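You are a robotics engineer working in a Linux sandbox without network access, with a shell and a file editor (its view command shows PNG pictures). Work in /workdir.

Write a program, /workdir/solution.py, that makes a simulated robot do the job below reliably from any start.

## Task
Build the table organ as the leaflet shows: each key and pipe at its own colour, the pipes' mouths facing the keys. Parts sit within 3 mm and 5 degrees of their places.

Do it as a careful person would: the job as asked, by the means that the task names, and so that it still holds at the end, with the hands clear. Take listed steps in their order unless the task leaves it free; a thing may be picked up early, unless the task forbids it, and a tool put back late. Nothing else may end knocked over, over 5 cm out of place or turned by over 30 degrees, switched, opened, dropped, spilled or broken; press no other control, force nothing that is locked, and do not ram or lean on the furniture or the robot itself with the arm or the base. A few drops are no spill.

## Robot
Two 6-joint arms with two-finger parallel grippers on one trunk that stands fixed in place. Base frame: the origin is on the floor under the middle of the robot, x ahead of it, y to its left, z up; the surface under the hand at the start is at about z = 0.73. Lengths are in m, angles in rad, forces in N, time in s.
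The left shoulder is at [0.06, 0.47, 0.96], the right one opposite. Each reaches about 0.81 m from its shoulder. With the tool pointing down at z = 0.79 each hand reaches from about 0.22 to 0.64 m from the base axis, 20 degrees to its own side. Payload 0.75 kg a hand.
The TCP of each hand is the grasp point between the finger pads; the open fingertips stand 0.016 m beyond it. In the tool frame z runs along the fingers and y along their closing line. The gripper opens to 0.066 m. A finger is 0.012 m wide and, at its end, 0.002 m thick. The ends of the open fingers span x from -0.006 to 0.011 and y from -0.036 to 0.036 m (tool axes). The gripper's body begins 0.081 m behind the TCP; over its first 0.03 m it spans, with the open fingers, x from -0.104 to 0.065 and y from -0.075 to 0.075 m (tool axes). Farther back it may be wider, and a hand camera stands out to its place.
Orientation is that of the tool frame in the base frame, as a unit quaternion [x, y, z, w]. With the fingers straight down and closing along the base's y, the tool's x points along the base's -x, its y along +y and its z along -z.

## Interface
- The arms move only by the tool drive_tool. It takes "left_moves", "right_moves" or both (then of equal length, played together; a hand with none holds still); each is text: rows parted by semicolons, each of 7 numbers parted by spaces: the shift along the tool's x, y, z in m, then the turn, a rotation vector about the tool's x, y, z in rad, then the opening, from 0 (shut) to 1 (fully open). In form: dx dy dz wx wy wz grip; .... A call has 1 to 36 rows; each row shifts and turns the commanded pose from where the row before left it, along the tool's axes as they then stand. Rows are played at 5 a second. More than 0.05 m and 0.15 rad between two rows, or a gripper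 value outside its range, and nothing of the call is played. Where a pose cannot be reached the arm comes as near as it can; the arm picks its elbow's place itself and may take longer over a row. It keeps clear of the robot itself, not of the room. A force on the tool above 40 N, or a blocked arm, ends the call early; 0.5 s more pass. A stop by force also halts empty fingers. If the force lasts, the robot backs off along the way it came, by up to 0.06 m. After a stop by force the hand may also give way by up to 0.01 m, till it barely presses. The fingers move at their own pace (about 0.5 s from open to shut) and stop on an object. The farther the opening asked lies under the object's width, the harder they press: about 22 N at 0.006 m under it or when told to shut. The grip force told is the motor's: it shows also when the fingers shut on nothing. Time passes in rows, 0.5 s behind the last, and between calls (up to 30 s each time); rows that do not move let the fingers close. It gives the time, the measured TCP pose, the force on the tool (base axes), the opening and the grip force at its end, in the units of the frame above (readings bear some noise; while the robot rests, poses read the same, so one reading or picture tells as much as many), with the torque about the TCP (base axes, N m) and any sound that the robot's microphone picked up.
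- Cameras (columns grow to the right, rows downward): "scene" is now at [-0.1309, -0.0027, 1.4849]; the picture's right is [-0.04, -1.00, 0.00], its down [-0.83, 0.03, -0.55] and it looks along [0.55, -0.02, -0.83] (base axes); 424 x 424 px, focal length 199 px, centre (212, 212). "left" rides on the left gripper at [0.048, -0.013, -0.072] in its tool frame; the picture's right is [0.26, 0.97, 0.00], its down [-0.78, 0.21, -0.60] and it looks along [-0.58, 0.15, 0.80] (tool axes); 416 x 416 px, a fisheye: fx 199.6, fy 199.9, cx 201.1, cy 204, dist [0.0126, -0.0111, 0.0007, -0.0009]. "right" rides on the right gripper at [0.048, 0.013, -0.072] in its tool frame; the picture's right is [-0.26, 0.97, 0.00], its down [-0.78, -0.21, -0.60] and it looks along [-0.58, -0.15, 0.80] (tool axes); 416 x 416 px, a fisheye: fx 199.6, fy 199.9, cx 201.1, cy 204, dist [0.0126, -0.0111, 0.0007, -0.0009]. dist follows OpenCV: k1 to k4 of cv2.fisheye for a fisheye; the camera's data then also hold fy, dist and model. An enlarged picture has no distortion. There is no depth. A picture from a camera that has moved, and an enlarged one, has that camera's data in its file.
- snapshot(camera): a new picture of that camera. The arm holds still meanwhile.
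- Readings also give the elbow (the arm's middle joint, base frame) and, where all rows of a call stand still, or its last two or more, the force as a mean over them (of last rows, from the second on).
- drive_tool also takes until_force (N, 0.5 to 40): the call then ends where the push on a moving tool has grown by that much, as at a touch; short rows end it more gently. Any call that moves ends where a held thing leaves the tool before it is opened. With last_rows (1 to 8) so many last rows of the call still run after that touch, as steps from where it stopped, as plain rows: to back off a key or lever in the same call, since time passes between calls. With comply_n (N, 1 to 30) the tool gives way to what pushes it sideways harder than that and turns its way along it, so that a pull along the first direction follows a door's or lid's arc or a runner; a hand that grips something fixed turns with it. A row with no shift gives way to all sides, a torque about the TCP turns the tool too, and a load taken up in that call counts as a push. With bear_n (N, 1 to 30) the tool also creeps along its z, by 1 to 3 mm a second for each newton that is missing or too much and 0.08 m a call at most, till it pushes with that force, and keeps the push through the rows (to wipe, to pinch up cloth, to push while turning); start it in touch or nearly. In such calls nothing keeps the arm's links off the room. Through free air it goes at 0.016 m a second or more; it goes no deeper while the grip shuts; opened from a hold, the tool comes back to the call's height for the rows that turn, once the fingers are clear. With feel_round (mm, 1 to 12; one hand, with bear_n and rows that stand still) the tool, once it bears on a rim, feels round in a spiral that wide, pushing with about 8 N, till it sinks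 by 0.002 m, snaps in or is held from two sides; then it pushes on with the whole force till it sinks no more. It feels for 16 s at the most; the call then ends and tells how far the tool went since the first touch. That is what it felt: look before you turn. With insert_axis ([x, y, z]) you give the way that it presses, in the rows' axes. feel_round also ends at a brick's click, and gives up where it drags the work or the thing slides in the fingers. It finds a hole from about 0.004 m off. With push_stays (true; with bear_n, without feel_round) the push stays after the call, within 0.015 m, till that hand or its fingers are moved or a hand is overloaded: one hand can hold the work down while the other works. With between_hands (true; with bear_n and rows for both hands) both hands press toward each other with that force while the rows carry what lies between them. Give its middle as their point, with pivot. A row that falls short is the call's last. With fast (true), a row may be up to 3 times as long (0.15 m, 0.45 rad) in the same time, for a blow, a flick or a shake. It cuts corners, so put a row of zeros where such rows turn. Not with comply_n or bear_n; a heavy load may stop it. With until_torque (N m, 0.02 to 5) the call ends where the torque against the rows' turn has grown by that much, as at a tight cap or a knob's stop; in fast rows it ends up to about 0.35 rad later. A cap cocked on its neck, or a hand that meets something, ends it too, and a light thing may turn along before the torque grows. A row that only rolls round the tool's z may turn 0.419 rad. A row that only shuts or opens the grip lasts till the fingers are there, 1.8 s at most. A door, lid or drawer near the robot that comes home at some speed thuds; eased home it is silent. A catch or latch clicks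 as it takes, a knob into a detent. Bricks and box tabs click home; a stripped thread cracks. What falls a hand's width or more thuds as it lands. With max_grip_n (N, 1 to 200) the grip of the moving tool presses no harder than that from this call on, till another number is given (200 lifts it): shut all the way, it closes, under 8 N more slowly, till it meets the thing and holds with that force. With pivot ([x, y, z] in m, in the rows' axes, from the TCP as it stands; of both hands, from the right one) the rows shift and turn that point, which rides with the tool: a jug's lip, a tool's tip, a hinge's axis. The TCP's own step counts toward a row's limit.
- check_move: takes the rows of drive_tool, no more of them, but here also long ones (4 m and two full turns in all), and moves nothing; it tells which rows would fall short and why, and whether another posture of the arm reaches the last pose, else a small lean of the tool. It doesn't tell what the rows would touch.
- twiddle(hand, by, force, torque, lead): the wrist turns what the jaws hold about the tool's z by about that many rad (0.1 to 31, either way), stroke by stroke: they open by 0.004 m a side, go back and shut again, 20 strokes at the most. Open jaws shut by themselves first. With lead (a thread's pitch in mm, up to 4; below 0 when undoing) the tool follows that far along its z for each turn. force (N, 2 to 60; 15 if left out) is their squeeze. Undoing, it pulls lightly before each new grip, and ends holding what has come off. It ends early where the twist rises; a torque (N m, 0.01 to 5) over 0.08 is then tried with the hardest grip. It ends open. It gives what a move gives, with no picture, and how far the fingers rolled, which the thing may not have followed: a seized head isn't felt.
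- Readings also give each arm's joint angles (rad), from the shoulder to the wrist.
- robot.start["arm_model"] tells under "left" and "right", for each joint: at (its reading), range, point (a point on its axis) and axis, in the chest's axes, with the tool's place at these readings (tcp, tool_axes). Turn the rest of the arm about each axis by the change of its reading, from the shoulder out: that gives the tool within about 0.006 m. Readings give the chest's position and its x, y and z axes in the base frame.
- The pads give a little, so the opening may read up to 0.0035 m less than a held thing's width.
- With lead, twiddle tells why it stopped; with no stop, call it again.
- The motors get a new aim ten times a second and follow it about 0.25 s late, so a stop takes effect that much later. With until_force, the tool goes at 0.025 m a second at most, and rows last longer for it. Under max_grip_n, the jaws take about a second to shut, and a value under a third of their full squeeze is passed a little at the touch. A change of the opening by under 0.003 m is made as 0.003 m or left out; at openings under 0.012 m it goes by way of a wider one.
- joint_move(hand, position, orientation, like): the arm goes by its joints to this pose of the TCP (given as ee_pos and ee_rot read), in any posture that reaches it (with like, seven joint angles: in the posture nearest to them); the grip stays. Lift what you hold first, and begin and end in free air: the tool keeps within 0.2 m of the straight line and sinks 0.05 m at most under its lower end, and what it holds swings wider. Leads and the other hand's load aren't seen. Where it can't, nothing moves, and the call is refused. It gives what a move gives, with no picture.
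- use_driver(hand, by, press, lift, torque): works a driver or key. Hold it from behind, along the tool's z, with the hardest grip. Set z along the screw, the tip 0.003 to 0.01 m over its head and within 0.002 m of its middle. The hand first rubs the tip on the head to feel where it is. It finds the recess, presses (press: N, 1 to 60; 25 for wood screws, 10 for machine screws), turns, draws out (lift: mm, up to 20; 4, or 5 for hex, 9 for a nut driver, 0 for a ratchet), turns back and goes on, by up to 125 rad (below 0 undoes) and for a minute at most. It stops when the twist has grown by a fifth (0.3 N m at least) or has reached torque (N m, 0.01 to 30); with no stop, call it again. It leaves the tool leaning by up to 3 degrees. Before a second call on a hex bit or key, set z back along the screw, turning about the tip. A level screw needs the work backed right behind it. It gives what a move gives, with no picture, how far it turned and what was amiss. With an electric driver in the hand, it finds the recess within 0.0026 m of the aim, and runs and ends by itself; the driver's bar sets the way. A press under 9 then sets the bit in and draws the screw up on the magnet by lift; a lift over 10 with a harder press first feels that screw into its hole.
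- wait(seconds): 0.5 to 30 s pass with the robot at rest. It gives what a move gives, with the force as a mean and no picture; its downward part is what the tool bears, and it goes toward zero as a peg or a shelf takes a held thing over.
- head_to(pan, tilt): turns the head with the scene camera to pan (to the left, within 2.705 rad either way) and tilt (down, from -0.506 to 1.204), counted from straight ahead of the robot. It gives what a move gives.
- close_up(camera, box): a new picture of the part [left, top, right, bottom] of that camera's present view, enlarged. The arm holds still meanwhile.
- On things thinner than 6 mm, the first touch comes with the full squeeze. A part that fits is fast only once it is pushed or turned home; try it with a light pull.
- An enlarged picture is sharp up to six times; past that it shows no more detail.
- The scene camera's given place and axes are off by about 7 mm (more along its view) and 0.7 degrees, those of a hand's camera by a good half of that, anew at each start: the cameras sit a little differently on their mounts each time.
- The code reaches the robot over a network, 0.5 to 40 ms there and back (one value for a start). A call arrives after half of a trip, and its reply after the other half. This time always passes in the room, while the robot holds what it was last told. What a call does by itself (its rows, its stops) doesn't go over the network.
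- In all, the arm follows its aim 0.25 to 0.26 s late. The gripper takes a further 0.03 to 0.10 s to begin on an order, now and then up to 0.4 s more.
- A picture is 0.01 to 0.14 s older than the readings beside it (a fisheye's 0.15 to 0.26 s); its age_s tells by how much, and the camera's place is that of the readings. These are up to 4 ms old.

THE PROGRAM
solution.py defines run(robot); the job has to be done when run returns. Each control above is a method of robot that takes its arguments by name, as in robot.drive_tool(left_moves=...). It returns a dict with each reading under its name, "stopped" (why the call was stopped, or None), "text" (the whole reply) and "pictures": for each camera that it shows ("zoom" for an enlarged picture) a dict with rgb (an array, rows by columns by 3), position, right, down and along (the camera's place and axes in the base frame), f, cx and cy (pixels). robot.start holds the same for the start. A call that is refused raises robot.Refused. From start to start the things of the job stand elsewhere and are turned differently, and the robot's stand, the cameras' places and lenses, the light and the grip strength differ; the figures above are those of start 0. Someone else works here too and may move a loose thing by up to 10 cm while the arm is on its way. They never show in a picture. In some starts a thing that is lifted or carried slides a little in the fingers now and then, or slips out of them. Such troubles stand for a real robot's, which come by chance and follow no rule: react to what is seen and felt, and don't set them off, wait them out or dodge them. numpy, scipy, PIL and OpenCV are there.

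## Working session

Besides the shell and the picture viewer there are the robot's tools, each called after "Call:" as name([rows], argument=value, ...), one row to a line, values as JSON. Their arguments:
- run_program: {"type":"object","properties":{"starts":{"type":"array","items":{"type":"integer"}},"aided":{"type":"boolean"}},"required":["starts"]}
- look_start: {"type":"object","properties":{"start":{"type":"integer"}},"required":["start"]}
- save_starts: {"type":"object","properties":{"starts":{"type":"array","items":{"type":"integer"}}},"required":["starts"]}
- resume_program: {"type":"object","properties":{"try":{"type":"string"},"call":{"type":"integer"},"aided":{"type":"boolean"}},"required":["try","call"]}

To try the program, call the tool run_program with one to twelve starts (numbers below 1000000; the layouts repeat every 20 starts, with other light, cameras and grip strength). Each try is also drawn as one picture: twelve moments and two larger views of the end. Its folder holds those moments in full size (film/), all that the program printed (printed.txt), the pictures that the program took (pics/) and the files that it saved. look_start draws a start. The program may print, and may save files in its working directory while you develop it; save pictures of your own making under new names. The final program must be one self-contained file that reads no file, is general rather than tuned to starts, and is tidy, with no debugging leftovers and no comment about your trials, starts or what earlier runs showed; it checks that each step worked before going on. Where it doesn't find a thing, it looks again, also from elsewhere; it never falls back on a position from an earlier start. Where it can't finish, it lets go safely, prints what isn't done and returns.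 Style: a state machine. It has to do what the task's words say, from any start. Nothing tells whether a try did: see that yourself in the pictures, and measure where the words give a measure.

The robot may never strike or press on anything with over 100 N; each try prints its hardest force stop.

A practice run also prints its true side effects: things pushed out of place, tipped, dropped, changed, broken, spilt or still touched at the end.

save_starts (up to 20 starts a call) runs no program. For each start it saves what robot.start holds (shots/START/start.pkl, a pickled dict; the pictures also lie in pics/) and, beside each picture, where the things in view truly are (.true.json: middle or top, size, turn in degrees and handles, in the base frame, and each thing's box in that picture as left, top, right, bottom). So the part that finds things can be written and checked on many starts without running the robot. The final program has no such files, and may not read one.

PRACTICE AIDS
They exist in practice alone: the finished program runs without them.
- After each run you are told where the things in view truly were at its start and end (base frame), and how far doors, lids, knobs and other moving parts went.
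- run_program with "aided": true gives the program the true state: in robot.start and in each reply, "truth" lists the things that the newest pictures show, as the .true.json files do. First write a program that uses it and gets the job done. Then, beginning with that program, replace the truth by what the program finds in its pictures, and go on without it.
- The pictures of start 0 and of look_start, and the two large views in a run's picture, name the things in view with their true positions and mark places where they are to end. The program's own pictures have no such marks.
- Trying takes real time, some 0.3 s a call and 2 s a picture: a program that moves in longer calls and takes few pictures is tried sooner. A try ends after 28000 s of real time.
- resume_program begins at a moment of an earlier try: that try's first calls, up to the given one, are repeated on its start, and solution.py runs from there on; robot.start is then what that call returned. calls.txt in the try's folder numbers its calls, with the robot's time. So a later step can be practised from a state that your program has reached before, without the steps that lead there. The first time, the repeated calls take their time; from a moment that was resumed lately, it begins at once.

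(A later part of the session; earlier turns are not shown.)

```bash
cd /workdir && cat parts/50_scene.py; grep calibrated runs/036_start232/full.txt; ls runs/036_start232/pics | head -60 | tr '\n' ' '
```

```text
# ---------------------------------------------------------------- what is where

HEAD_TILT = 0.9
DECK_EDGE = np.array([0.176, 0, 0.835])
DECK = Boxes.of(((-0.3, -0.7, 0.772), DECK_EDGE + 0.7 * Y))
DECK_SHADOW = 0.235
TABLE_REACH = (0.95, 0.75)
FREE_TABLE = ((0.27, -0.5), (0.72, 0.5))
FIXTURES = Boxes.of(((-1, -2, 0), (2, 2, TABLE)), ((-0.2, -0.07, 0), (-0.06, 0.07, 1.38)), ((-0.22, -0.12, 1.38), (-0.03, 0.12, 1.6)),
                    ((-0.02, 0.39, 0), (0.13, 0.55, 0.96)), ((-0.02, -0.55, 0), (0.13, -0.39, 0.96)))
ANY_PIPE = Boxes.of(((-0.018, -0.018, 0), (0.018, 0.018, PIPE_HEIGHTS[0] * MM)))
ON_TABLE = spread((4, 4, 0.5), (0.3, 0.3, 3))
IN_HAND = spread((1.5, 0.6, 1.5), (0.45, 2.5, 0.45))
SLIPPED = spread((7, 1, 7), (0.7, 12, 0.7))
JUST_SEEN = spread(0.5, 0.1)
HAND_ERROR = spread(2.5, 0.6)
FIT_FLOOR = spread(0.12, 0.05)
ROUGHLY = spread((8, 8, 0.5), (0.3, 0.3, 8))
ASKEW = spread(7, 10)
LEAST_SHARE = 0.12
WOODS = ("oak", "pine")


class Astray(Trouble):
    """The chest has to be found anew."""


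class Gone(Trouble):
    """A hand's camera doesn't show the thing that it reaches for."""


def upright(cov, T):
    """A spread along the base's axes, expressed in the frame of a thing at T."""
    return carried(cov, pose(T[:3, :3]))


def grounded(view, thing, T):
    """If T is nearly a resting pose: that pose, on the camera's ray through the thing. A picture tells little about depth."""
    for rest in thing.rests + thing.falls:
        floor = T @ inv(rest.T)
        if tilt_of(floor) < 4 * DEG and abs(floor[2, 3] - TABLE) < 0.009:
            ray = apply(T, thing.surface.mean(0)) - view.T[:3, 3]
            return levelled(shift(*ray * (TABLE - floor[2, 3]) / ray[2]) @ floor, TABLE) @ rest.T
    return T


def likeliest(view, thing, groups, cover):
    """The two poses of each group that agree best with a picture, the best first."""
    scored = [sorted(((rough_score(view, thing.shape, inv(view.T) @ T, cover), T) for T in group), key=lambda g: -g[0]) for group in groups]
    return [T for score, T in sorted((g for group in scored for g in group[:2]), key=lambda g: -g[0]) if score > 0.12]


def guesses(view, rests, level, patches):
    """For each patch of a thing's paint in the picture, the resting poses that put the thing, or a part of it, there."""
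    for rest in rests:
        mark = apply(rest.T, rest.mark)
        for pixels in patches[rest.paint]:
            points = view.on_level(pixels[::1 + len(pixels) // 600], level + mark[2])[:, :2]
            middle, (sizes, axes) = points.mean(0), np.linalg.eigh(np.cov(points.T))
            if not 0.4 < np.sqrt(12 * sizes[1]) / rest.length < 1.6 or (np.abs(middle) > TABLE_REACH).any():
                continue
            slips = [-back * MM * X[:2] for back in (range(0, 17, 4) if points[:, 0].min() < DECK_SHADOW else [0])]
            if rest.axis is None:
                toward = view.T[:2, 3] - middle
                yaws = np.arctan2(toward[0], -toward[1]) + np.arange(-60, 61, 15) * DEG
            else:
                axis, along = rest.T[:3, :3] @ rest.axis, (points - middle) @ axes[:, 1]
                yaws = np.arctan2(axes[1, 1], axes[0, 1]) - np.arctan2(axis[1], axis[0]) + np.array([0, np.pi])
                ends = (along.min() + rest.length / 2, along.max() - rest.length / 2) if np.ptp(along) < 0.85 * rest.length else ()
                slips += [slip + end * axes[:, 1] for slip in slips for end in ends]
            if rest.paint == "oak":
                yaws, slips = yaws[0] + np.arange(-15, 16, 5) * DEG, np.array(list(product(range(-16, 33, 8), range(-20, 21, 10)))) * MM
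            yield [flat(*middle + slip, level, yaw) @ shift(*-mark[:2]) @ rest.T for yaw in yaws for slip in slips]


class Scene:
    """The robot's picture of the table, and the cameras that keep it true."""

    def __init__(self, robot):
        self.robot = robot
        self.arms = [Arm(robot, side) for side in SIDES]
        self.chest, self.stand, self.parts = make_chest(), make_stand(), make_parts()
        self.clutter = Boxes.of(((0.25, -0.7, TABLE), (0.9, 0.7, 0.96)))
        self.table, self.deck = np.array(FREE_TABLE), DECK
        self.white = {name: white_of(picture["rgb"]) for name, picture in robot.start["pictures"].items()}
        self.head, self.head_error, self.calibrated = None, np.eye(4), False

    def fit_mount(self, arm, pictures):
        """Finds how a hand's camera sits from the fingers' silhouette, which is what is dark in all its pictures."""
        light = np.max([picture["rgb"] for picture in pictures], 0) / self.white[arm.side]
        view, T = View({**pictures[0], "rgb": np.interp(light, (0.42, 1), (0.22, 1))}, 1), inv(CAMERA_MOUNTS[arm.side])
        fit = locate(view, finger_outline(arm.width), T, carried(spread((2.3, 2.3, 5), 0.25), T), Boxes(), tries=4)
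        if fit.share > 0.7:
            arm.mount = inv(fit.T)

    def fit_offsets(self, sights, head_sight=None):
        """Fits the joints' offsets, the head camera's error and the chest's pose to views of the chest."""
        start = levelled(self.chest.T, TABLE + CHEST_HEIGHT * MM)
        prior = np.r_[np.tile((0.014, 0.018, 0.018, 0.035, 0.035, 0.035), 2), 0.005, 0.005, 0.008, [0.007] * 3, 0.03, 0.03, 0.05]

        def misfit(camera, chest, seen, cov):
            return np.linalg.solve(np.linalg.cholesky(cov + FIT_FLOOR), to_twist(inv(camera @ seen) @ chest))

        def residuals(x):
            chest, out = start @ flat(x[18], x[19], 0, x[20]), [x / prior]
            for arm, q, seen, cov in sights:
                camera = tool_at(arm.side, q + x[:12].reshape(2, 6)[self.arms.index(arm)]) @ arm.mount
                out.append(misfit(camera, chest, seen, cov + carried(spread(1.1, 0.3), seen)))
            if head_sight:
                out.append(misfit(head_sight[0] @ from_twist(x[12:18]), chest, *head_sight[1:]))
            return np.concatenate(out)

        x = np.zeros(21)
        for loss in ("linear", "soft_l1"):
            x = least_squares(residuals, x, x_scale=prior, loss=loss, f_scale=2.5, ftol=1e-4).x
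        for arm, offset in zip(self.arms, x[:12].reshape(2, 6)):
            arm.offset = offset
        if head_sight:
            self.head_error, self.calibrated = from_twist(x[12:18]), True
            self.chest.T = start @ flat(x[18], x[19], 0, x[20])

    def other(self, arm):
        return self.arms[arm is self.arms[0]]

    def by_distance(self, point):
        """The arms, the one nearer to a point first."""
        return sorted(self.arms, key=lambda arm: np.linalg.norm(point - shoulder_of(arm.side)))

    def solids(self, *but):
        """The boxes of all known things, both arms and the robot's deck."""
        return sum((t.boxes() for t in [self.chest, self.stand] + self.parts + self.arms if t not in but), self.deck)

    def obstacles(self, *but):
        """Also the clutter, and the places where a missing part may be: the stand's open holes, and where it seemed to be."""
        unseen = any(p.kind == "pipe" and p.T is None and not p.handled for p in self.parts)
        hidden = [ANY_PIPE.moved(self.stand.T @ shift(*hole)) for hole in self.open_holes()] if unseen else []
        hidden += [part.shape.boxes.moved(T) for part in self.parts if part.T is None for T in part.not_at]
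        return sum(hidden, FIXTURES + self.clutter + self.solids(*but))

    def open_holes(self):
        """The holes of the stand in which no known pipe is."""
        known = [part.T[:3, 3] for part in self.parts if part.kind == "pipe" and part.T is not None]
        holes = STAND_HOLES if self.stand.T is not None else []
        return [hole for hole in holes if all(np.linalg.norm(apply(self.stand.T, hole) - foot) > 0.025 for foot in known)]

    def put(self, thing, T):
        """Records a pose. What is seated on the chest goes with it."""
        thing.T = T
        for part in self.riders(thing):
            part.T = None if T is None else T @ part.seat

    def hand_view(self, arm):
        arm.settle()
        view = View(self.robot.snapshot(camera=arm.side)["pictures"][arm.side], self.white[arm.side])
        view.T, view.cov = arm.T @ arm.mount, HAND_ERROR
        return view

    def aim_head(self):
        self.robot.head_to(pan=0.0, tilt=HEAD_TILT)
        self.robot.wait(seconds=0.5)
        self.head = View(self.robot.snapshot(camera="scene")["pictures"]["scene"], self.white["scene"])

    def head_picture(self, box):
        for arm in self.arms:
            arm.settle()
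        return self.robot.close_up(camera="scene", box=[int(v) for v in box])["pictures"]["zoom"]

    def from_head(self, picture):
        view = View(picture, self.white["scene"])
        view.T, view.cov = view.read @ self.head_error, spread(1.5, 0.15) if self.calibrated else view.cov
        return view

    def head_view(self, points):
        """An enlarged picture of the head camera that shows the points."""
        uv = self.head.project(apply(inv(self.head.read @ self.head_error), points))
        size = int(np.clip(np.ptp(uv, axis=0).max() + 10, 70, 300))
        corner = np.clip((uv.min(0) + uv.max(0) - size) / 2, 0, self.head.image.shape[0] - size).astype(int)
        return self.from_head(self.head_picture([*corner, *corner + size]))

    def sight_chest(self, *more):
        """A view of the head camera that shows the chest and some more points, and the chest's fit in it."""
        view = self.head_view(np.vstack([apply(self.chest.T, self.chest.surface), *more]))
        fit = self.measure(view, self.chest, ON_TABLE)
        if not fit or apart(fit.T, self.chest.T)[0] > 0.02:
            raise Astray("the chest isn't where it was")
        return view, fit

    def overview(self):
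        """The whole table in three enlarged pictures side by side."""
        size = min(int(0.64 * self.head.focal[0]), self.head.image.shape[1] // 3)
        left, top = np.round(self.head.centre - (1.5 * size, 0.48 * size))
        tiles = [self.head_picture([left + k * size, top, left + (k + 1) * size, top + size]) for k in range(3)]
        return self.from_head({**tiles[0], "rgb": np.hstack([tile["rgb"] for tile in tiles])})

    def riders(self, thing):
        return [part for part in self.parts if part.seat is not None and thing is self.chest]

    def shape_of(self, thing):
        """The chest is seen with what is seated on it, and the pipe rack adds to its edges."""
        shape = thing.shape
        for part in self.riders(thing):
            shape = shape.joined(part.shape, part.seat, part.name == "pipe rack")
        return shape

    def cover(self, view, thing):
        """What else may hide a thing from a camera, in that camera's frame."""
        cover = self.solids(thing, *self.riders(thing)).moved(inv(view.T))
        return cover.only(cover.distances(np.zeros(3)) > LENS_ROOM)

    def measure(self, view, thing, cov, T=None, least=0.5, in_hand=False, fewest=20):
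        """Fits a thing that is expected at T (else where it was last seen). The fit's pose is in the base frame."""
        seen_at = inv(view.T) @ (thing.T if T is None else T)
        cov = cov if in_hand else cov + carried(view.cov, seen_at)
        shape, cover = self.shape_of(thing), self.cover(view, thing)
        fit = locate(view, shape, seen_at, cov, cover)
        if thing.long and view.from_afar and not in_hand and fit.share < 0.92:
            fit = slid(view, shape, fit, cov, cover)
        fit.T = view.T @ fit.T
        return fit if fit.share >= least and fit.found >= fewest else None

    def identify(self, view, thing, cov, in_hand=False):
        """Looks for the front of an unsure thing. Gives the turn by which its pose was put right."""
        fits = [(fit, turn) for turn in (thing.twins if thing.unsure else ())
                if (fit := self.measure(view, thing, carried(cov, turn), thing.T @ turn, in_hand=in_hand))]
        if not fits:
            return np.eye(4)
        fit, fitted = max(fits, key=lambda pair: pair[0].score)
        seen_at, cover = inv(view.T) @ fit.T @ inv(fitted), self.cover(view, thing)
        return self.reconsider(thing, [thing.front.support(view, seen_at @ turn, cover) for turn in thing.twins])

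    def reconsider(self, thing, more_support):
        """Takes a thing to be turned as its best supported twin. Gives the turn."""
        support = thing.support + more_support
        order = np.argsort(-support, kind="stable")
        turn = thing.twins[order[0]]
        thing.T, thing.support, thing.twins = thing.T @ turn, support[order], [inv(turn) @ thing.twins[k] for k in order]
        for arm in self.arms:
            if arm.part is thing:
                arm.grasp = inv(turn) @ arm.grasp
        return turn

    def showing(self, view, thing):
        """How many points of a thing's outline a camera should see."""
        line = Outline(view, self.shape_of(thing), inv(view.T) @ thing.T, self.cover(view, thing))
        return (line.inner != line.outer).sum()

    def in_sight(self, view, thing):
        return self.showing(view, thing) > 35

    def in_holes(self, view, thing):
        """For each hole of the stand over which a pipe's band or lip shows, the poses of that pipe in it."""
        rest = thing.rests[0]
        for hole in self.open_holes() if rest.axis is None else ():
            poses = (flat(*apply(self.stand.T, hole), yaw) for yaw in np.arange(0, 360, 15) * DEG)
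            yield [T for T in poses if (view.T[:3, 3] - T[:3, 3]) @ T[:3, 1] < 0.05
                   and any(view.shows(rest.paint, apply(T, mark), 0.012) for mark in (rest.mark, np.r_[rest.mark[:2], LIP_HEIGHT]))]

    def credible(self, thing, fit, askew):
        """Whether a fit rests on edges of all directions, isn't ruled out and, if askew, has something to lean on.

        A pose that shows clearly is ruled out only by a second failure there.
        """
        points = apply(fit.T, thing.surface)
        failures = sum(np.abs(thing.extent(fit.T) - thing.extent(T)).max() < 0.008 for T in thing.not_at)
        return (fit.least_share > LEAST_SHARE and failures <= (fit.share > 0.75)
                and (not askew or self.deck.clearance(points) > -0.004 and self.solids(thing, *self.arms).clearance(points) < 0.01))

    def patches(self, view, paint):
        """The patches of a paint that aren't the robot nor, if it is a wood, a known part."""
        known = self.arms + [part for part in self.parts if part.kind != "key" and paint in WOODS]
        return view.blobs(paint, sum((t.boxes() for t in known), self.deck).grown(0.002), 15 if paint == "oak" else 1)

    def find(self, view, thing, fallen=False):
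        """Searches a whole picture for a thing as it is laid out on the table, or else as it may have fallen."""
        patches = {paint: self.patches(view, paint) for paint in {rest.paint for rest in thing.rests + thing.falls * fallen}}
        ways = [(self.in_holes(view, thing), ROUGHLY), (guesses(view, thing.rests, TABLE, patches), ROUGHLY)]
        if fallen and thing.falls:
            ways += [(guesses(view, thing.falls, TABLE, patches), ROUGHLY + spread(1, 2))]
            ways += [([[self.chest.T @ home for home in thing.homes]] if self.chest.T is not None else [], ASKEW)]
            ways += [(guesses(view, thing.rests + thing.falls, TABLE + level * MM, patches), ASKEW) for level in (10, 40, CHEST_HEIGHT + 8)]
        best = None
        for groups, cov in ways:
            for T in likeliest(view, thing, groups, self.deck.moved(inv(view.T)))[:4]:
                fit = self.measure(view, thing, upright(cov, T), T)
                if fit and (best is None or fit.share > best.share + 0.03) and self.credible(thing, fit, cov is ASKEW):
                    best = fit
                if best and best.share > (0.88 if fallen else 0.75):
                    return best
        return best

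    def loose(self):
        """The things that stand by themselves, in the order in which they hide each other."""
        parts = [p for p in self.parts if p.seat is None and all(arm.part is not p for arm in self.arms)]
        return [self.chest] + sorted(parts, key=lambda p: p.kind == "pipe" and p.surface[:, 2].max()) + [self.stand]

    def missing(self):
        return [thing for thing in self.loose() if thing.T is None]

    def check(self, view):
        """Forgets the poses of loose things that the view shows to be gone."""
        for thing in self.loose():
            if thing.T is not None and self.in_sight(view, thing):
                fit = self.measure(view, thing, upright(ON_TABLE, thing.T))
                self.put(thing, grounded(view, thing, fit.T) if fit else None)

    def search(self, view):
        """Looks for the things whose poses aren't known: twice, as one that is found helps to find the next."""
        for thing in self.missing():
            fit = self.find(view, thing)
            if fit and fit.share > 0.75:
                self.discover(view, thing, fit)
        for thing in self.missing():
            fit = self.find(view, thing, fallen=thing.handled)
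            if fit:
                self.discover(view, thing, fit)

    def discover(self, view, thing, fit):
        self.put(thing, grounded(view, thing, fit.T))
        if thing.handled:
            thing.support = np.zeros(len(thing.twins))
            self.identify(view, thing, spread(1.5, 1))

    def rule_out(self, view, thing):
        """Forgets a pose at which a thing can't be taken, and searches a picture for another."""
        thing.not_at.append(thing.T)
        thing.T = None
        self.search(view)

    def mark_deck(self, view):
        """Moves the robot's dark deck to where its front edge shows."""
        xs, ys = np.arange(-0.04, 0.04, 0.0005), np.linspace(-0.42, 0.42, 43)
        points = DECK_EDGE + np.array([[(x, y, 0) for y in ys] for x in xs])
        light = view.sample(view.tones[..., 2], view.project(apply(inv(view.T), points))) > -0.8
        slope, offset = siegelslopes(xs[light.argmax(0)], ys)
        self.deck = DECK.moved(flat(offset, 0, 0, -slope))

    def mark_table(self, view):
        """Draws the bounds of the free table in to short of its edges, where a picture turns darker all along a line."""
        xs, ys, steps = np.linspace(0.3, 0.6, 31), np.linspace(-0.5, 0.5, 51), np.arange(0, 0.25, 0.005)
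        for end, axis, across, along in ((0, 0, 0.42 - steps, ys), (0, 1, -0.5 - steps, xs), (1, 1, 0.5 + steps, xs)):
            points = np.array([[(*np.roll((a, b), axis), TABLE) for b in along] for a in across])
            light = view.sample(view.tones[..., 2], view.project(apply(inv(view.T), points)))
            darker = np.percentile(light[:-4] - light[4:], 40, axis=1) > 0.08
            self.table[end, axis] = across[max(0, np.r_[darker, True].argmax() - 2)]

    def mark_clutter(self, view):
        """Whatever else shows at the back of the table (the leaflet, say) counts as a tall obstacle."""
        light = view.tones[..., 2]
        marked = (cv2.morphologyEx(light, cv2.MORPH_BLACKHAT, np.ones((7, 7))) > 0.13) | (np.abs(view.tones[..., 0]) > 0.25)
        feet = view.on_level(np.argwhere(view.clear_of(self.solids().grown(0.012), marked))[:, ::-1], TABLE)
        feet = feet[(feet[:, 0] > 0.5) & (feet[:, 0] < 0.85) & (np.abs(feet[:, 1]) < 0.6)]
        self.clutter = Boxes()
        for y in np.arange(-0.6, 0.6, 0.03):
            xs = np.sort(feet[(feet[:, 1] >= y) & (feet[:, 1] < y + 0.03), 0])
            if len(xs) > 12:
                self.clutter += Boxes.of(*[((xs[4] + back, y, TABLE), (xs[4] + 0.15, y + 0.03, TABLE + top))
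                                           for back, top in ((0, 0.08), (0.015, 0.16), (0.03, 0.26))])
calibrated [70] [array([  7.,   4.,  -7., -17., -31.,  34.]), array([ -3.,   2., -12., -37.,  17., -11.])] [array([-2. , -0.5,  1.9,  2.1, -0. , -2.3]), array([-2.5, -8.3, -6.2,  1.8, -1.3,  0.1])] [ -0.5 -11.8  -5.8  11.4   7.   10.9] [532.34 -39.22] -89.0
000_left.json 000_left.png 000_right.json 000_right.png 000_scene.json 000_scene.png 003_scene.json 003_scene.png 013_zoom.json 013_zoom.png 014_zoom.json 014_zoom.png 015_zoom.json 015_zoom.png 016_zoom.json 016_zoom.png 023_left.json 023_left.png 030_left.json 030_left.png 035_left.json 035_left.png 040_left.json 040_left.png 049_right.json 049_right.png 055_right.json 055_right.png 063_right.json 063_right.png 067_right.json 067_right.png 071_right.json 071_right.png 076_right.json 076_right.png 083_zoom.json 083_zoom.png 084_zoom.json 084_zoom.png 085_zoom.json 085_zoom.png 086_zoom.json 086_zoom.png 087_zoom.json 087_zoom.png 088_zoom.json 088_zoom.png 089_zoom.json 089_zoom.png 090_zoom.json 090_zoom.png 092_zoom.json 092_zoom.png 093_zoom.json 093_zoom.png 099_right.json 099_right.png 1002_left.json 1002_left.png 
```

```bash
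cd /workdir && cat parts/30_vision.py; cat t55.py; cat show.py
```

```text
# ---------------------------------------------------------------- seeing

def tone(rgb):
    """Two log colour ratios and the log brightness of white-balanced colours."""
    r, g, b = np.moveaxis(np.log(np.asarray(rgb, np.float32) + 0.03), -1, 0)
    return np.stack([r - g, b - (r + g) / 2, (r + g + b) / 3], -1)


PAINT_TONE = tone(np.array([p[0] for p in PAINTS.values()]) / 100)
PAINT_RANGE = np.array([p[1] for p in PAINTS.values()], np.float32)


def likeness(tones, paint, palest=0.6, gloom=0.0):
    """How well tones agree with a paint (0 to 1). Shade, more of it in gloom, and some paleness are forgiven."""
    u, v, light = np.moveaxis(tones, -1, 0)
    u0, v0, light0 = np.moveaxis(PAINT_TONE[paint], -1, 0)
    du, dv, shade, glare = np.moveaxis(PAINT_RANGE[paint], -1, 0)
    strength = np.clip((u * u0 + v * v0) / (u0 * u0 + v0 * v0 + 1e-6), palest, 1)
    bright = np.maximum(light - light0, 0) / glare + np.maximum(light0 - gloom - light, 0) / shade
    return np.exp(-0.5 * (((u - strength * u0) / du) ** 2 + ((v - strength * v0) / dv) ** 2 + bright ** 2))


def paint_table():
    """For each colour, in steps of 1/32 of white, the paint that it is most like, or -1."""
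    tones = tone(np.moveaxis(np.indices((40, 40, 40)), 0, -1) / 32 + 1 / 64)
    scores = np.array([likeness(tones, p, palest=0.85) for p in range(PAINT["hole"])])
    return np.where(scores.max(0) > 0.15, scores.argmax(0), -1).astype(np.int8)


PAINT_TABLE = paint_table()


def white_of(rgb):
    """The colour of the lit table and walls in a picture."""
    p = np.asarray(rgb)[::3, ::3].reshape(-1, 3).astype(float)
    top = p.max(1)
    p = p[(top - p.min(1) < 0.25 * top) & (top > 0.5 * np.percentile(top, 95))]
    lo, hi = np.percentile(p.sum(1), [55, 90])
    return np.median(p[(p.sum(1) >= lo) & (p.sum(1) <= hi)], 0)


class View:
    """A white-balanced picture with its lens, and the camera's pose T with its spread cov."""

    def __init__(self, picture, white):
        self.picture = picture
        self.image = cv2.GaussianBlur((np.asarray(picture["rgb"]) / white).astype(np.float32), (0, 0), 0.6)
        self.tones = tone(self.image)
        self.labels = PAINT_TABLE[tuple(np.moveaxis(np.minimum(self.image * 32, 39).astype(int), -1, 0))]
        self.focal = np.array([picture["f"], picture.get("fy", picture["f"])], float)
        self.centre = np.array([picture["cx"], picture["cy"]], float) - PIXEL_ORIGIN
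        self.dist = picture.get("dist")
        self.from_afar = self.dist is None
        axes = np.array([picture["right"], picture["down"], picture["along"]]).T
        self.T = self.read = pose(Rotation.from_matrix(axes).as_matrix(), picture["position"])
        self.cov = spread(8, 0.7)

    def project(self, c):
        if self.dist is None:
            return self.centre + self.focal * c[..., :2] / np.maximum(c[..., 2:], 1e-4)
        r = np.hypot(c[..., 0], c[..., 1]) + 1e-12
        t = np.minimum(np.arctan2(r, c[..., 2]), 1.7)
        t2, k = t * t, self.dist
        scale = t * (1 + t2 * (k[0] + t2 * (k[1] + t2 * (k[2] + t2 * k[3])))) / r
        return self.centre + self.focal * c[..., :2] * scale[..., None]

    def on_level(self, uv, z):
        """Where the rays of pixels meet the level z."""
        ray = (np.asarray(uv) - self.centre) / self.focal
        if self.dist is not None:
            angle = np.minimum(np.linalg.norm(ray, axis=-1, keepdims=True) + 1e-9, 1.4)
            ray = ray * np.tan(angle) / angle
        ray = ray @ self.T[:3, :2].T + self.T[:3, 2]
        return self.T[:3, 3] + ray * (z - self.T[2, 3]) / np.minimum(ray[..., 2:], -0.02)

    def clear_of(self, boxes, mask):
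        """The part of a mask that is in the picture and that boxes (in the base frame) don't take up."""
        uv = np.argwhere(mask)[:, ::-1]
        uv = uv[self.covers(uv, 0)]
        points, boxes = apply(inv(self.T), self.on_level(uv, TABLE)), boxes.moved(inv(self.T))
        for k in np.flatnonzero(boxes.distances(np.zeros(3)) > LENS_ROOM):
            free = ~boxes.only([k]).hide(points)
            uv, points = uv[free], points[free]
        mask = np.zeros(mask.shape, np.uint8)
        mask[uv[:, 1], uv[:, 0]] = 1
        return mask

    def blobs(self, paint, ignore, gap):
        """The pixels of each patch of a paint. Patches that are nearer to each other than gap count as one."""
        mask = cv2.morphologyEx(self.clear_of(ignore, self.labels == PAINT[paint]), cv2.MORPH_OPEN, np.ones((3, 3)))
        _, index, stats, _ = cv2.connectedComponentsWithStats(cv2.dilate(mask, np.ones((gap, gap))))
        index *= mask
        patches = [np.argwhere(index[y:y + h, x:x + w] == k)[:, ::-1] + (x, y) for k, (x, y, w, h, _) in enumerate(stats) if k]
        return [pixels for pixels in patches if len(pixels) >= 12]

    def shows(self, paint, point, radius):
        """Whether there is some of a paint within a radius of a point in the base frame."""
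        c = apply(inv(self.T), point)
        (u, v), r = self.project(c).astype(int), int(self.focal[0] * radius / np.linalg.norm(c)) + 1
        return c[2] > 0 and (self.labels[max(v - r, 0):max(v + r, 0), max(u - r, 0):max(u + r, 0)] == PAINT[paint]).sum() >= 10

    def covers(self, uv, border=4):
        h, w = self.image.shape[:2]
        ok = (uv[..., 0] > border) & (uv[..., 0] < w - border) & (uv[..., 1] > border) & (uv[..., 1] < h - border)
        if self.dist is not None:
            ray = (uv - self.centre) / self.focal
            angle = np.linalg.norm(ray, axis=-1)
            ahead_of_hand = 0.8 * np.cos(angle) - 0.6 * ray[..., 1] * np.sinc(angle / np.pi)
            ok &= (angle < FISHEYE_RIM) & (ahead_of_hand > 0.075)
        return ok

    def sample(self, layer, uv):
        """Interpolated values of a layer at pixels uv (rows by columns by 2)."""
        return cv2.remap(layer, np.ascontiguousarray(uv, np.float32), None, cv2.INTER_LINEAR,
                         borderMode=cv2.BORDER_REPLICATE)


class Outline:
    """The edge points of a shape that a camera sees when the shape is at T in its frame.

    The points of one edge err alike, so those of a long edge weigh less.
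    """

    def __init__(self, view, shape, T, cover, spacing=3.0):
        eye = inv(T)[:3, 3] - shape.points
        eye /= np.linalg.norm(eye, axis=1, keepdims=True)
        facing = np.einsum("nsk,nk->ns", shape.normals, eye)
        c = apply(T, shape.points)
        uv = view.project(c)
        along = view.project(c + 1e-4 * shape.tangents @ T[:3, :3].T) - uv
        pixels = np.linalg.norm(along, axis=1) / 1e-4 * EDGE_STEP
        every = np.maximum(1, np.round(spacing / np.maximum(pixels, 1e-3)))
        keep = (facing.max(1) > 0.15) & view.covers(uv) & (shape.ranks % every == 0) & (c[:, 2] > 0.01)
        keep = np.flatnonzero(keep & ~(shape.smooth & (facing.min(1) > 0.08)))
        outside = shape.points[keep] + 0.4 * MM * (shape.normals[keep].sum(1) + eye[keep])
        keep = keep[~(shape.boxes.moved(T) + cover).hide(apply(T, outside))]
        main = (facing[keep, 1] > facing[keep, 0]).astype(int)
        self.index = keep
        edge = np.cumsum(shape.ranks == 0)[keep]
        self.weight = 1 / (1 + np.bincount(edge)[edge] * spacing / EDGE_RUN) / EDGE_NOISE ** 2
        self.points, self.uv = shape.points[keep], uv[keep]
        self.gloom = np.interp(np.linalg.norm(c[keep], axis=1), *HAND_SHADOW)
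        self.inner = shape.paints[keep, main]
        self.outer = np.where(facing[keep, 1 - main] > 0.08, shape.paints[keep, 1 - main], -1)
        self.grazing = np.abs(facing[keep, 1 - main] - 0.07) < 0.06
        normal = along[keep, ::-1] * [1, -1]
        normal /= np.linalg.norm(normal, axis=1, keepdims=True) + 1e-12
        into = view.project(c[keep] + 1e-4 * shape.inward[keep, main] @ T[:3, :3].T) - self.uv
        self.normal = normal * -np.sign((normal * into).sum(1))[:, None]

    def agreement(self, inner, outer):
        """How much the tones on the two sides (points along the last axis but one) look like the edge."""
        known = self.outer >= 0
        step = inner - outer
        size = (step ** 2).sum(-1)
        expected = PAINT_TONE[self.inner] - PAINT_TONE[self.outer]
        right_way = ~known | (self.inner == self.outer) | ((step * expected).sum(-1) > 0)
        beyond = np.where(known, likeness(outer, self.outer, gloom=self.gloom), 1 - 0.7 * likeness(outer, self.inner))
        return np.sqrt(likeness(inner, self.inner, gloom=self.gloom) * beyond) * right_way * size / (size + 0.02)


class Fit:
    """A shape's pose in a camera's frame, with the information and support that the picture gives.

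    share is the part of the outline that was found, least_share that of the edges which tell of its worst direction.
    """

    def __init__(self, T, info, prior, stiffness, found, seen, least_share=0.0):
        self.T, self.info, self.cov, self.found = T, info, np.linalg.inv(info + stiffness), found
        away = to_twist(inv(prior) @ T)
        self.share, self.surprise = found / max(seen, 1), away @ stiffness @ away
        self.score, self.least_share = found * self.share, least_share


def rough_score(view, shape, T, cover):
    """How much of a shape's outline at T has the right paint just inside it and another outside."""
    line = Outline(view, shape, T, cover, spacing=4.0)
    if len(line.points) < 8:
        return 0.0
    limit = np.array(view.labels.shape[::-1]) - 1
    inner, outer = (view.labels[tuple(np.clip(line.uv + s * line.normal, 0, limit).round().astype(int).T[::-1])] for s in (-3, 5))
    return np.mean((inner == line.inner) * np.where((outer != line.inner) | (line.outer == line.inner), 1.0, 0.4))


def search(view, shape, T, cov, cover, rng):
    """The pose within the spread cov around T whose edges agree best with the picture's colours."""
    root = np.linalg.cholesky(cov + 1e-14 * np.eye(6))
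    best, scale = np.zeros((1, 6)), 1.25
    for count, reach in ((1500, 4.0), (500, 3.0), (400, 2.5), (300, 2.0), (200, 2.0)):
        line = Outline(view, shape, T @ from_twist(root @ best[0]), cover, spacing=6.0)
        if len(line.points) < 8:
            break
        trials = best[rng.integers(len(best), size=count)] + scale * rng.standard_normal((count, 6))
        trials[:len(best)] = best
        xi = trials @ root.T
        turns = T[:3, :3] @ Rotation.from_rotvec(xi[:, 3:]).as_matrix()
        uv = view.project(line.points @ turns.transpose(0, 2, 1) + apply(T, xi[:, :3])[:, None])
        inner, outer = (view.sample(view.tones, uv + s * reach * line.normal) for s in (-1, 1))
        useful = line.inner != line.outer
        score = (line.agreement(inner, outer) * view.covers(uv, 0)) @ useful / max(useful.sum(), 1)
        best = trials[np.argsort(0.002 * (trials ** 2).sum(1) - score)[:12]]
        scale *= 0.42
    return T @ from_twist(root @ best[0])


def edge_offsets(view, line, reach):
    """For each outline point: how far along its normal the picture's edge is, and how sure that is."""
    steps = np.arange(-np.ceil(reach) - 2.5, np.ceil(reach) + 2.51, 0.5)
    uv = line.uv + steps[:, None, None] * line.normal
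    side = line.normal[:, ::-1] * [1, -1]
    profile = sum(view.sample(view.image, uv + s * side) for s in (-1, 0, 1)) / 3
    tones = tone(profile)
    slope = np.linalg.norm(profile[6:-2] - profile[2:-6], axis=-1)
    before, here, after = slope[:-2], slope[1:-1], slope[2:]
    peak = (here >= before) & (here > after) & (here > 0.02)
    offset = steps[5:-5, None] + 0.25 * (before - after) / np.minimum(before - 2 * here + after, -1e-9)
    quality = line.agreement(tones[1:-9], tones[9:-1]) * peak
    pick = (quality * np.exp(-np.minimum(offset / reach, 9) ** 2)).argmax(0)
    n = np.arange(len(pick))
    shaded = (likeness(tones[len(steps) // 2 - 4], BLACK) > 0.4) & (line.inner != BLACK)
    return offset[pick, n], quality[pick, n], shaded


def edge_jacobian(view, line, T):
    """How far each outline point moves along its normal for a small twist of the shape."""
    c = apply(T, line.points)
    uv = view.project(c)
    pull = np.stack([((view.project(c + 1e-6 * a) - uv) * line.normal).sum(1) for a in T[:3, :3].T], 1) / 1e-6
    return np.hstack([pull, np.cross(line.points, pull)])


def refine(view, shape, T, prior, cov, cover, reaches=(4.0, 2.5, 1.5, 1.2)):
    """Draws a shape's outline onto the picture's edges, held to the pose prior by the spread cov."""
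    stiffness = np.linalg.inv(cov + 1e-14 * np.eye(6))
    fit = Fit(T, np.zeros((6, 6)), prior, stiffness, 0, 0)
    for reach in reaches:
        line = Outline(view, shape, T, cover)
        if len(line.points) < 8:
            break
        offset, quality, shaded = edge_offsets(view, line, reach)
        J = edge_jacobian(view, line, T)
        weight = np.clip(2 * quality - 0.2, 0, 1) * np.where(line.grazing, 0.2, 1) * line.weight
        offset = np.where(weight > 0, offset, 0)
        away, xi = to_twist(inv(prior) @ T), np.zeros(6)
        for width in np.geomspace(reach, max(0.3 * reach, 0.45), 5):
            w = weight / (1 + ((offset - J @ xi) / width) ** 2) ** 2
            info = J.T @ (J * w[:, None])
            xi = np.linalg.solve(info + stiffness, J.T @ (w * offset) - stiffness @ away)
        T = T @ from_twist(xi)
        counts = (line.inner != line.outer) & ~shaded
        agree = (quality > 0.2) & (np.abs(offset - J @ xi) < 1.0)
        shown, due = (stiffness + J.T @ (J * (line.weight * which)[:, None]) for which in (agree & counts, counts))
        least_share = np.linalg.eigvals(np.linalg.solve(due, shown)).real.min()
        fit = Fit(T, info, prior, stiffness, int((agree & counts).sum()), int(counts.sum()), least_share)
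    return fit


def locate(view, shape, T, cov, cover, tries=2):
    """Finds a shape that is expected at T (camera frame) within the spread cov."""
    fits = [refine(view, shape, T, T, cov, cover)]
    rng = np.random.default_rng(0)
    for _ in range(tries):
        if max(f.share for f in fits) > 0.88:
            break
        fits.append(refine(view, shape, search(view, shape, T, cov, cover, rng), T, cov, cover))
    return max(fits, key=lambda f: f.score * np.exp(-f.surprise / 80))


def slid(view, shape, fit, cov, cover):
    """A long, even shape still fits fairly well after it has been moved along itself. Tries it all along that line."""
    T = max((fit.T @ shift(x) for x in np.arange(-0.12, 0.121, 0.003)), key=lambda T: rough_score(view, shape, T, cover))
    other = refine(view, shape, T, T, cov, cover)
    return other if other.share > fit.share + 0.05 and other.found > fit.found else fit
# t55.py RUN.START name n[o],... : crops with overlay of the best logged fit
exec(open('rp.py').read())
ims=[];names=[]
for a in ARG[3].split(','):
    n=int(a.rstrip('o')); v=at(n,a.endswith('o'))[1]; F=[f for f in L['fits'] if f['pic']==n and f['name']==ARG[2].replace('_',' ')]
    f=F[0] if len(ARG)>4 else max(F,key=lambda f:f['share']); sh=TH[f['name']]; uv=v.project(apply(f['T'],sh.surface)); c=uv.mean(0); r=max(30,np.abs(uv-c).max()*1.5)
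    im=overlay(v,[(sh.shape,f['T'],Boxes(*f['cover']))],4); M=np.array([[250/r/4,0,250-c[0]*250/r],[0,250/r/4,250-c[1]*250/r]])
    ims.append(cv2.warpAffine(im,M,(500,500),flags=cv2.INTER_CUBIC)); names.append('%d %.2f/%d'%(n,f['share'],f['found']))
save('tmp/show.png',grid(ims,3,500,names))
exec(open('lib.py').read())
import os
_a=sys.argv[1].split('.'); run=sorted(glob.glob('runs/%03d_start%s'%(int(_a[0]),_a[1] if len(_a)>1 else '*')))[0]; L=pickle.load(open(run+'/log.pkl','rb'))
TH={t.name:t for t in make_parts()+[make_chest(),make_stand()]}
_pc=[int(l.split()[0]) for l in open(run+'/calls.txt') if l.split()[-1] in('snapshot','close_up')]
_pf=[f for f in sorted(glob.glob(run+'/pics/*.png'),key=lambda f:int(os.path.basename(f).split('_')[0])) if not os.path.basename(f).startswith('000')]
assert len(_pc)==len(_pf),(len(_pc),len(_pf))
def picfile(n): return _pf[_pc.index(n)]
def viewof(n):
    f=picfile(n); cam=os.path.basename(f)[:-4].split('_')[1]; cam='scene' if cam=='zoom' else cam
    return View(loadpic(f),L['fits'][0]['white'][cam])
if __name__=='__main__':
    ims=[];names=[]
    for n in map(int,sys.argv[2].split(',')):
        v=viewof(n); F=[f for f in L['fits'] if f['pic']==n]; s=832/v.image.shape[0]
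        ims.append(overlay(v,[(TH[f['name']].shape,f['T'],Boxes(*f['cover'])) for f in F],s)); names.append('%d '%n+' '.join('%s %.2f'%(f['name'][:7],f['share']) for f in F))
    c=int(sys.argv[3]) if len(sys.argv)>3 else min(3,len(ims))
    save('tmp/show.png',grid(ims,c,min(832,1500//c),names))
```

```bash
cd /workdir && grep -h calibrated runs/03[3-6]_start*/full.txt | sed -E 's/.*\] \[array\((\[[^]]*\])\), array\((\[[^]]*\])\)\] \[.*\[.*/\1 \2/' | cut -c1-120 | tail -50; python show.py 36.232 84,97,181,183 2
```

```text
[-1.4,  3.6, -3.2, -1.2,  3.6,  1.6] [ 3.9, -4.9, -4.1,  0.3,  0.8, -1.5]
[-0.5, -2.3, -1.5,  3.3, -2.4, -3.1] [-3.2,  2.6,  2.4,  2.2,  0.4,  3.2]
[-0.2,  2.6, -6.9, -1.4, -0.8,  7.6] [-0.6,  1.3, -3.8, -3.2,  0.4, -2.4]
[ 2.5,  0.3,  4.6,  1. ,  1.2, -6.8] [ 0.2,  0.1, -0.6,  1.6, -1.9,  0.9]
[ 0.1,  3.1, -6.6, -0.9,  4.8, -1.6] [-5.8, -3.1, -8.6,  1.7, -2.9,  4.9]
[ 1.3, -1.8,  2. , -1.6,  0.5, -2.5] [  0.6,   4.3, -10. ,   0.6,  -2. ,   1.9]
[ 2.1, -1. ,  3.1,  0.8, -1.9, -1.5] [-2. , -3.3, -5.4, -0.7, -5.6, -4.3]
[ 3.3,  0.1, -5.6,  3.8,  0.6,  0.1] [-2.1, -1. , -7.9, -1.4, -1.6, -2.7]
[-2.8,  3.9,  3.3,  3.2, -1.9, -1.2] [-0.4, -1.8, -2.4,  1.2,  1.4,  6.4]
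[-0.7,  1.9,  0.5, -0.4, -4.2,  6. ] [-3.3, -0.2,  1.2, -0.2,  2.4,  2.2]
[-0.6, -2.2,  0.4,  0.1,  3.6,  6.3] [-0.3, -1.3, 10.3, -1.8, -1.4,  2.6]
[ 4.1,  0.1,  6. , -2.1, -1.2, -5.6] [ 0.6, -4. , -2.6,  1.3,  3.3,  4. ]
[ 2.1, -1. ,  3.1,  0.8, -2. , -1.5] [-2. , -3.3, -5.4, -0.7, -5.6, -4.3]
[-1.3, -4. , -4.1,  0.5, -0.5, -3.3] [ 2.4, -2.2,  6.4, -2.1,  4.4,  5.6]
[ 1.3, -1.9, -0.9,  0.5, -0.7,  8.3] [-3.9, -3.3, -6.7, -0.7, -2.6,  3.4]
[ 1. , -0.6,  3.1,  1.5,  1.8,  2.8] [-4.3,  1. , -4.3, -3.8, -4.3, -4.8]
[-4.5,  0.3,  5.4, -4. ,  0.2,  2.5] [-3.8, -0.5, -4.7,  2.8, -1.9,  7.1]
[ 5.1, -0.8, -0.1, -0.6,  5. ,  4.6] [ 0.4, -1.4,  7.8, -4. ,  1.1, -1. ]
[ -0.5,  -0.9, -10. ,   0.7,  -2.9,  -0.2] [-3.9,  2.2,  1. , -1.1, -0.9,  0.9]
[-1.2, -1.3, -5.6,  1.3,  2.7, -8.9] [ 1.6,  2.4, -5. , -1.1, -1. , -0.5]
[ -1.6,  -0.4, -10.4,   0.2,   1.4,   1.8] [ 0.6,  2.3, -7.8, -0.3, -1.4,  4.5]
[ 0.7,  0.7, -3.2, -1.6, -3.7, -5.6] [ 0.2, -1.5,  4.5, -0.6,  4.2, -3.2]
[ 1.7, -3. ,  4.2,  1.7,  0.2, -7.1] [ 3.7, -1.2,  2.7, -0.7, -1.4,  9.6]
[-4.4,  0.8, -0.1,  2.4, -3.4,  1.1] [ 0.8, -0.1, -0.4,  1.1, -0.5,  0.8]
[ 1.1, -2.6,  0.3,  2.6, -2.3, -1.3] [-0.7,  0.3,  0.5, -1.1, -3.2, -2.5]
[-0.1, -4.2,  4.8, -2.2,  2.5,  2.2] [ 1.4,  1.7,  1.4, -2.1,  0.4,  1.8]
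[-0.6, -0. , -5.6, -0.9, -1.2,  6.2] [-0.3,  1.7,  3.5, -0.1, -0.4,  0.1]
[-3.8,  1.6,  2.1, -0.4,  1.7, -1. ] [ 2.2,  1.7, -8. , -1.1, -0.7,  4.9]
[ 1.5,  0.5, -4.3, -0.8,  1.8, -4.3] [ 0. ,  0. , -0.9, -1.7, -1.9,  0.4]
[-0.6, -4.3,  1.3,  1.4,  1.3,  7.4] [-0.7, -2.5, -6.6, -1.5, -3.4, -1.8]
[ 0.7,  0.7, -3.2, -1.6, -3.7, -5.7] [ 0.2, -1.5,  4.5, -0.5,  4.2, -3.2]
[1.6, 0.9, 1.6, 1.1, 5.2, 0.3] [ 0.4,  3.1,  6.1, -1.4,  3.4,  3.8]
[ 1.9,  1.9, -5.8,  0. , -0.8, -1.4] [ 2.7,  3.8, -8.6, -1.2,  0.2, -4.8]
[ 1.2, -0.3,  2.6,  1.5,  0.4, -0.8] [-1.4, -2.3, -9.2,  3.6, -2. ,  5. ]
[ 1.2,  1.7,  0.8, -1.7, -2.6, -5. ] [-0. , -1.8, -0.8,  0. , -0.2,  3.8]
[ 3.1, -4.2, -2.5,  2.4,  1.6,  0.1] [-0.3,  4.8,  3.5, -3.2, -1.4,  1.2]
[-0.1, -4.2,  4.8, -2. ,  2.4,  2.2] [ 1.4,  1.7,  1.5, -2.2,  0.2,  1.7]
[-3.4, -0.2, -4.8,  1.2,  0.9, -4.4] [ 1. , -1.9,  0.9,  3.6, -1.1, 10.5]
[-4.9, -1.1, -4.6, -1.1, -0.9, -4.1] [-0.1, -1.7,  3.4,  0.3, -1. ,  1.5]
[ 1.9,  1.4,  6.4, -3.5,  1.8, -0.5] [-0.3,  1.3, -1.8, -0.1, -0.3,  1.8]
[ 0.4,  0. , -2.9, -1.3, -0.3,  2.2] [ 1.5, -1.5, -2.5,  0.2, -0.1,  1.2]
[-4.7,  4. , -5.1, -2.9,  0.1,  0.5] [-0.9, -3.5, -3.1,  3.8, -3.9,  5.5]
[-4.2,  0.9,  5.6, -1.1,  1.7,  2.6] [-0.3,  3.2, -0.7, -3.9, -1.6, -0.9]
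[-2.3, -2. ,  7. , -1. , -1.4,  3.8] [-0.4, -0.8, -0.4, -0.1, -0.3,  3.9]
[-0.6, -0.9, -2.7, -1.7,  0.9,  7.4] [ 0.3, -3. ,  7.2, -1.2,  2.8,  2.3]
[-2.3, -2.2,  5.2, -2. , -2.2,  3.1] [ 0. , -2.8,  2.4,  2.4, -5.3, -2.6]
[-2.3, -1.5,  0.2,  0.8,  2.4, -0.7] [-0.2, -1.6,  3.7,  0.2,  1.6,  2.4]
[-2. , -0.5,  1.9,  2.1, -0. , -2.3] [-2.5, -8.3, -6.2,  1.8, -1.3,  0.1]Traceback (most recent call last):
  File "/workdir/show.py", line 15, in <module>
    v=viewof(n); F=[f for f in L['fits'] if f['pic']==n]; s=832/v.image.shape[0]
  File "/workdir/show.py", line 10, in viewof
    f=picfile(n); cam=os.path.basename(f)[:-4].split('_')[1]; cam='scene' if cam=='zoom' else cam
  File "/workdir/show.py", line 8, in picfile
    def picfile(n): return _pf[_pc.index(n)]
                               ~~~~~~~~~^^^
ValueError: 97 is not in list
```

```bash
cd /workdir && grep -n "finger_outline" -A16 parts/20_parts.py parts/25_things.py parts/40_arm.py parts/10_geometry.py parts/15_build.py | head -60; grep -n "def overlay" -A22 lib.py; grep -n "def grid" -A10 lib.py; grep -n "def loadpic" -A6 lib.py; grep -E "snapshot" runs/036_start232/calls.txt | head -24
```

```text
parts/20_parts.py:185:def finger_outline(opening):
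parts/20_parts.py-186-    """The fingers' straight edges that their own camera sees, in the tool frame."""
parts/20_parts.py-187-    s, facing = Shape(), np.array([0.6, 0, -0.8])
parts/20_parts.py-188-    for side in (-1, 1):
parts/20_parts.py-189-        tip, corner, root, outer, flank = (
parts/20_parts.py-190-            np.array([(8.75, 0, 16.2), (-0.95, 0, 16.2), (-24.13, 6.47, -48), (8.6, 2.85, 16.2), (14.94, 15.19, -14)])
parts/20_parts.py-191-            + Y * opening / MM / 2) * (1, side, 1)
parts/20_parts.py-192-        for a, b, inward in ((tip, corner, side * Y), (corner, root, side * Y), (outer, flank, -side * Y - Z)):
parts/20_parts.py-193-            s.edge(a, b, ((facing, inward, "black"), (-facing, inward, "black")))
parts/20_parts.py-194-    return s.done()
33:def overlay(v,items,s=2,im=None):
34-    if im is None: im=cv2.resize(rgb8(v,0.8),None,fx=s,fy=s,interpolation=cv2.INTER_CUBIC)
35-    for it in items:
36-        shape,T=it[:2]; cover=it[2] if len(it)>2 else Boxes()
37-        line=Outline(v,shape,T,cover)
38-        if len(line.points)<2: continue
39-        off,q,sh=edge_offsets(v,line,1.2)
40-        for u,o,qq,h in zip(line.uv,off,q,sh):
41-            col=(0,255,0) if (qq>0.2 and abs(o)<1) else (0,128,255) if h else (255,0,255)
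42-            cv2.circle(im,tuple(np.round(((u+0.5)*s-0.5)*4).astype(int)),4,col,-1,cv2.LINE_AA,2)
43-    return im
44-def truthposes(t): return {x['name']:flat(*x['centre'],x['yaw']*DEG) for x in t}
45-def ba(make,params,views,free=None,iters=5,reach=1.5,prior=3.0,verbose=True):
46-    """views: list of [view,T,cover,(T0,cov)]; make(**params)->Shape"""
47-    params=dict(params); free=free or list(params)
48-    for it in range(iters):
49-        S=make(**params); dS=[]
50-        for k in free:
51-            for e in (1e-4,-1e-4):
52-                S2=make(**{**params,k:params[k]+e})
53-                if len(S2.points)==len(S.points): break
54-            dS.append((S2.points-S.points)/e)
55-        H=np.eye(len(free))/prior**2; g=np.zeros(len(free)); res=[]
11:def grid(ims,cols,h=424,names=None):
12-    ims=[np.ascontiguousarray(cv2.resize(i,(int(round(i.shape[1]*h/i.shape[0])),h),interpolation=cv2.INTER_AREA if i.shape[0]>h else cv2.INTER_CUBIC)) for i in ims]
13-    w=max(i.shape[1] for i in ims); ims=[np.pad(i,((0,0),(0,w-i.shape[1]),(0,0))) for i in ims]
14-    for i,n in zip(ims,names or []): cv2.putText(i,str(n),(3,14),0,0.45,(255,255,0),1)
15-    while len(ims)%cols: ims.append(np.zeros_like(ims[0]))
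16-    return np.vstack([np.hstack(ims[i:i+cols]) for i in range(0,len(ims),cols)])
17-def rectify(v,M,xr,yr,res,z=0,g=1.0):
18-    Xg,Yg=np.meshgrid(np.arange(xr[0],xr[1],res),np.arange(yr[1],yr[0],-res))
19-    uv=v.project(apply(M,np.stack([Xg,Yg,np.full_like(Xg,z)],-1))).astype(np.float32)
20-    return cv2.remap(rgb8(v,g),uv[...,0],uv[...,1],cv2.INTER_CUBIC)
21-def ruled(im,xr,yr,res,step=10):
7:def loadpic(p):
8-    d=json.load(open(p[:-4]+'.json')); d['rgb']=cv2.imread(p)[...,::-1].copy(); return d
9-def save(n,im): cv2.imwrite(n,np.ascontiguousarray(im[...,::-1]))
10-def rgb8(v,g=1.0): return (255*np.clip(v.image*0.8,0,1)**g).astype(np.uint8)
11-def grid(ims,cols,h=424,names=None):
12-    ims=[np.ascontiguousarray(cv2.resize(i,(int(round(i.shape[1]*h/i.shape[0])),h),interpolation=cv2.INTER_AREA if i.shape[0]>h else cv2.INTER_CUBIC)) for i in ims]
13-    w=max(i.shape[1] for i in ims); ims=[np.pad(i,((0,0),(0,w-i.shape[1]),(0,0))) for i in ims]
3 3.6 s snapshot
20 30.0 s snapshot
26 37.9 s snapshot
30 42.3 s snapshot
34 47.2 s snapshot
42 57.5 s snapshot
47 63.5 s snapshot
53 71.5 s snapshot
57 76.0 s snapshot
60 79.3 s snapshot
64 84.7 s snapshot
84 104.6 s snapshot
85 104.8 s snapshot
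100 118.8 s snapshot
101 119.0 s snapshot
113 131.6 s snapshot
117 135.0 s snapshot
121 138.4 s snapshot
125 141.9 s snapshot
135 152.9 s snapshot
138 155.0 s snapshot
142 158.7 s snapshot
145 161.5 s snapshot
160 176.2 s snapshot
```

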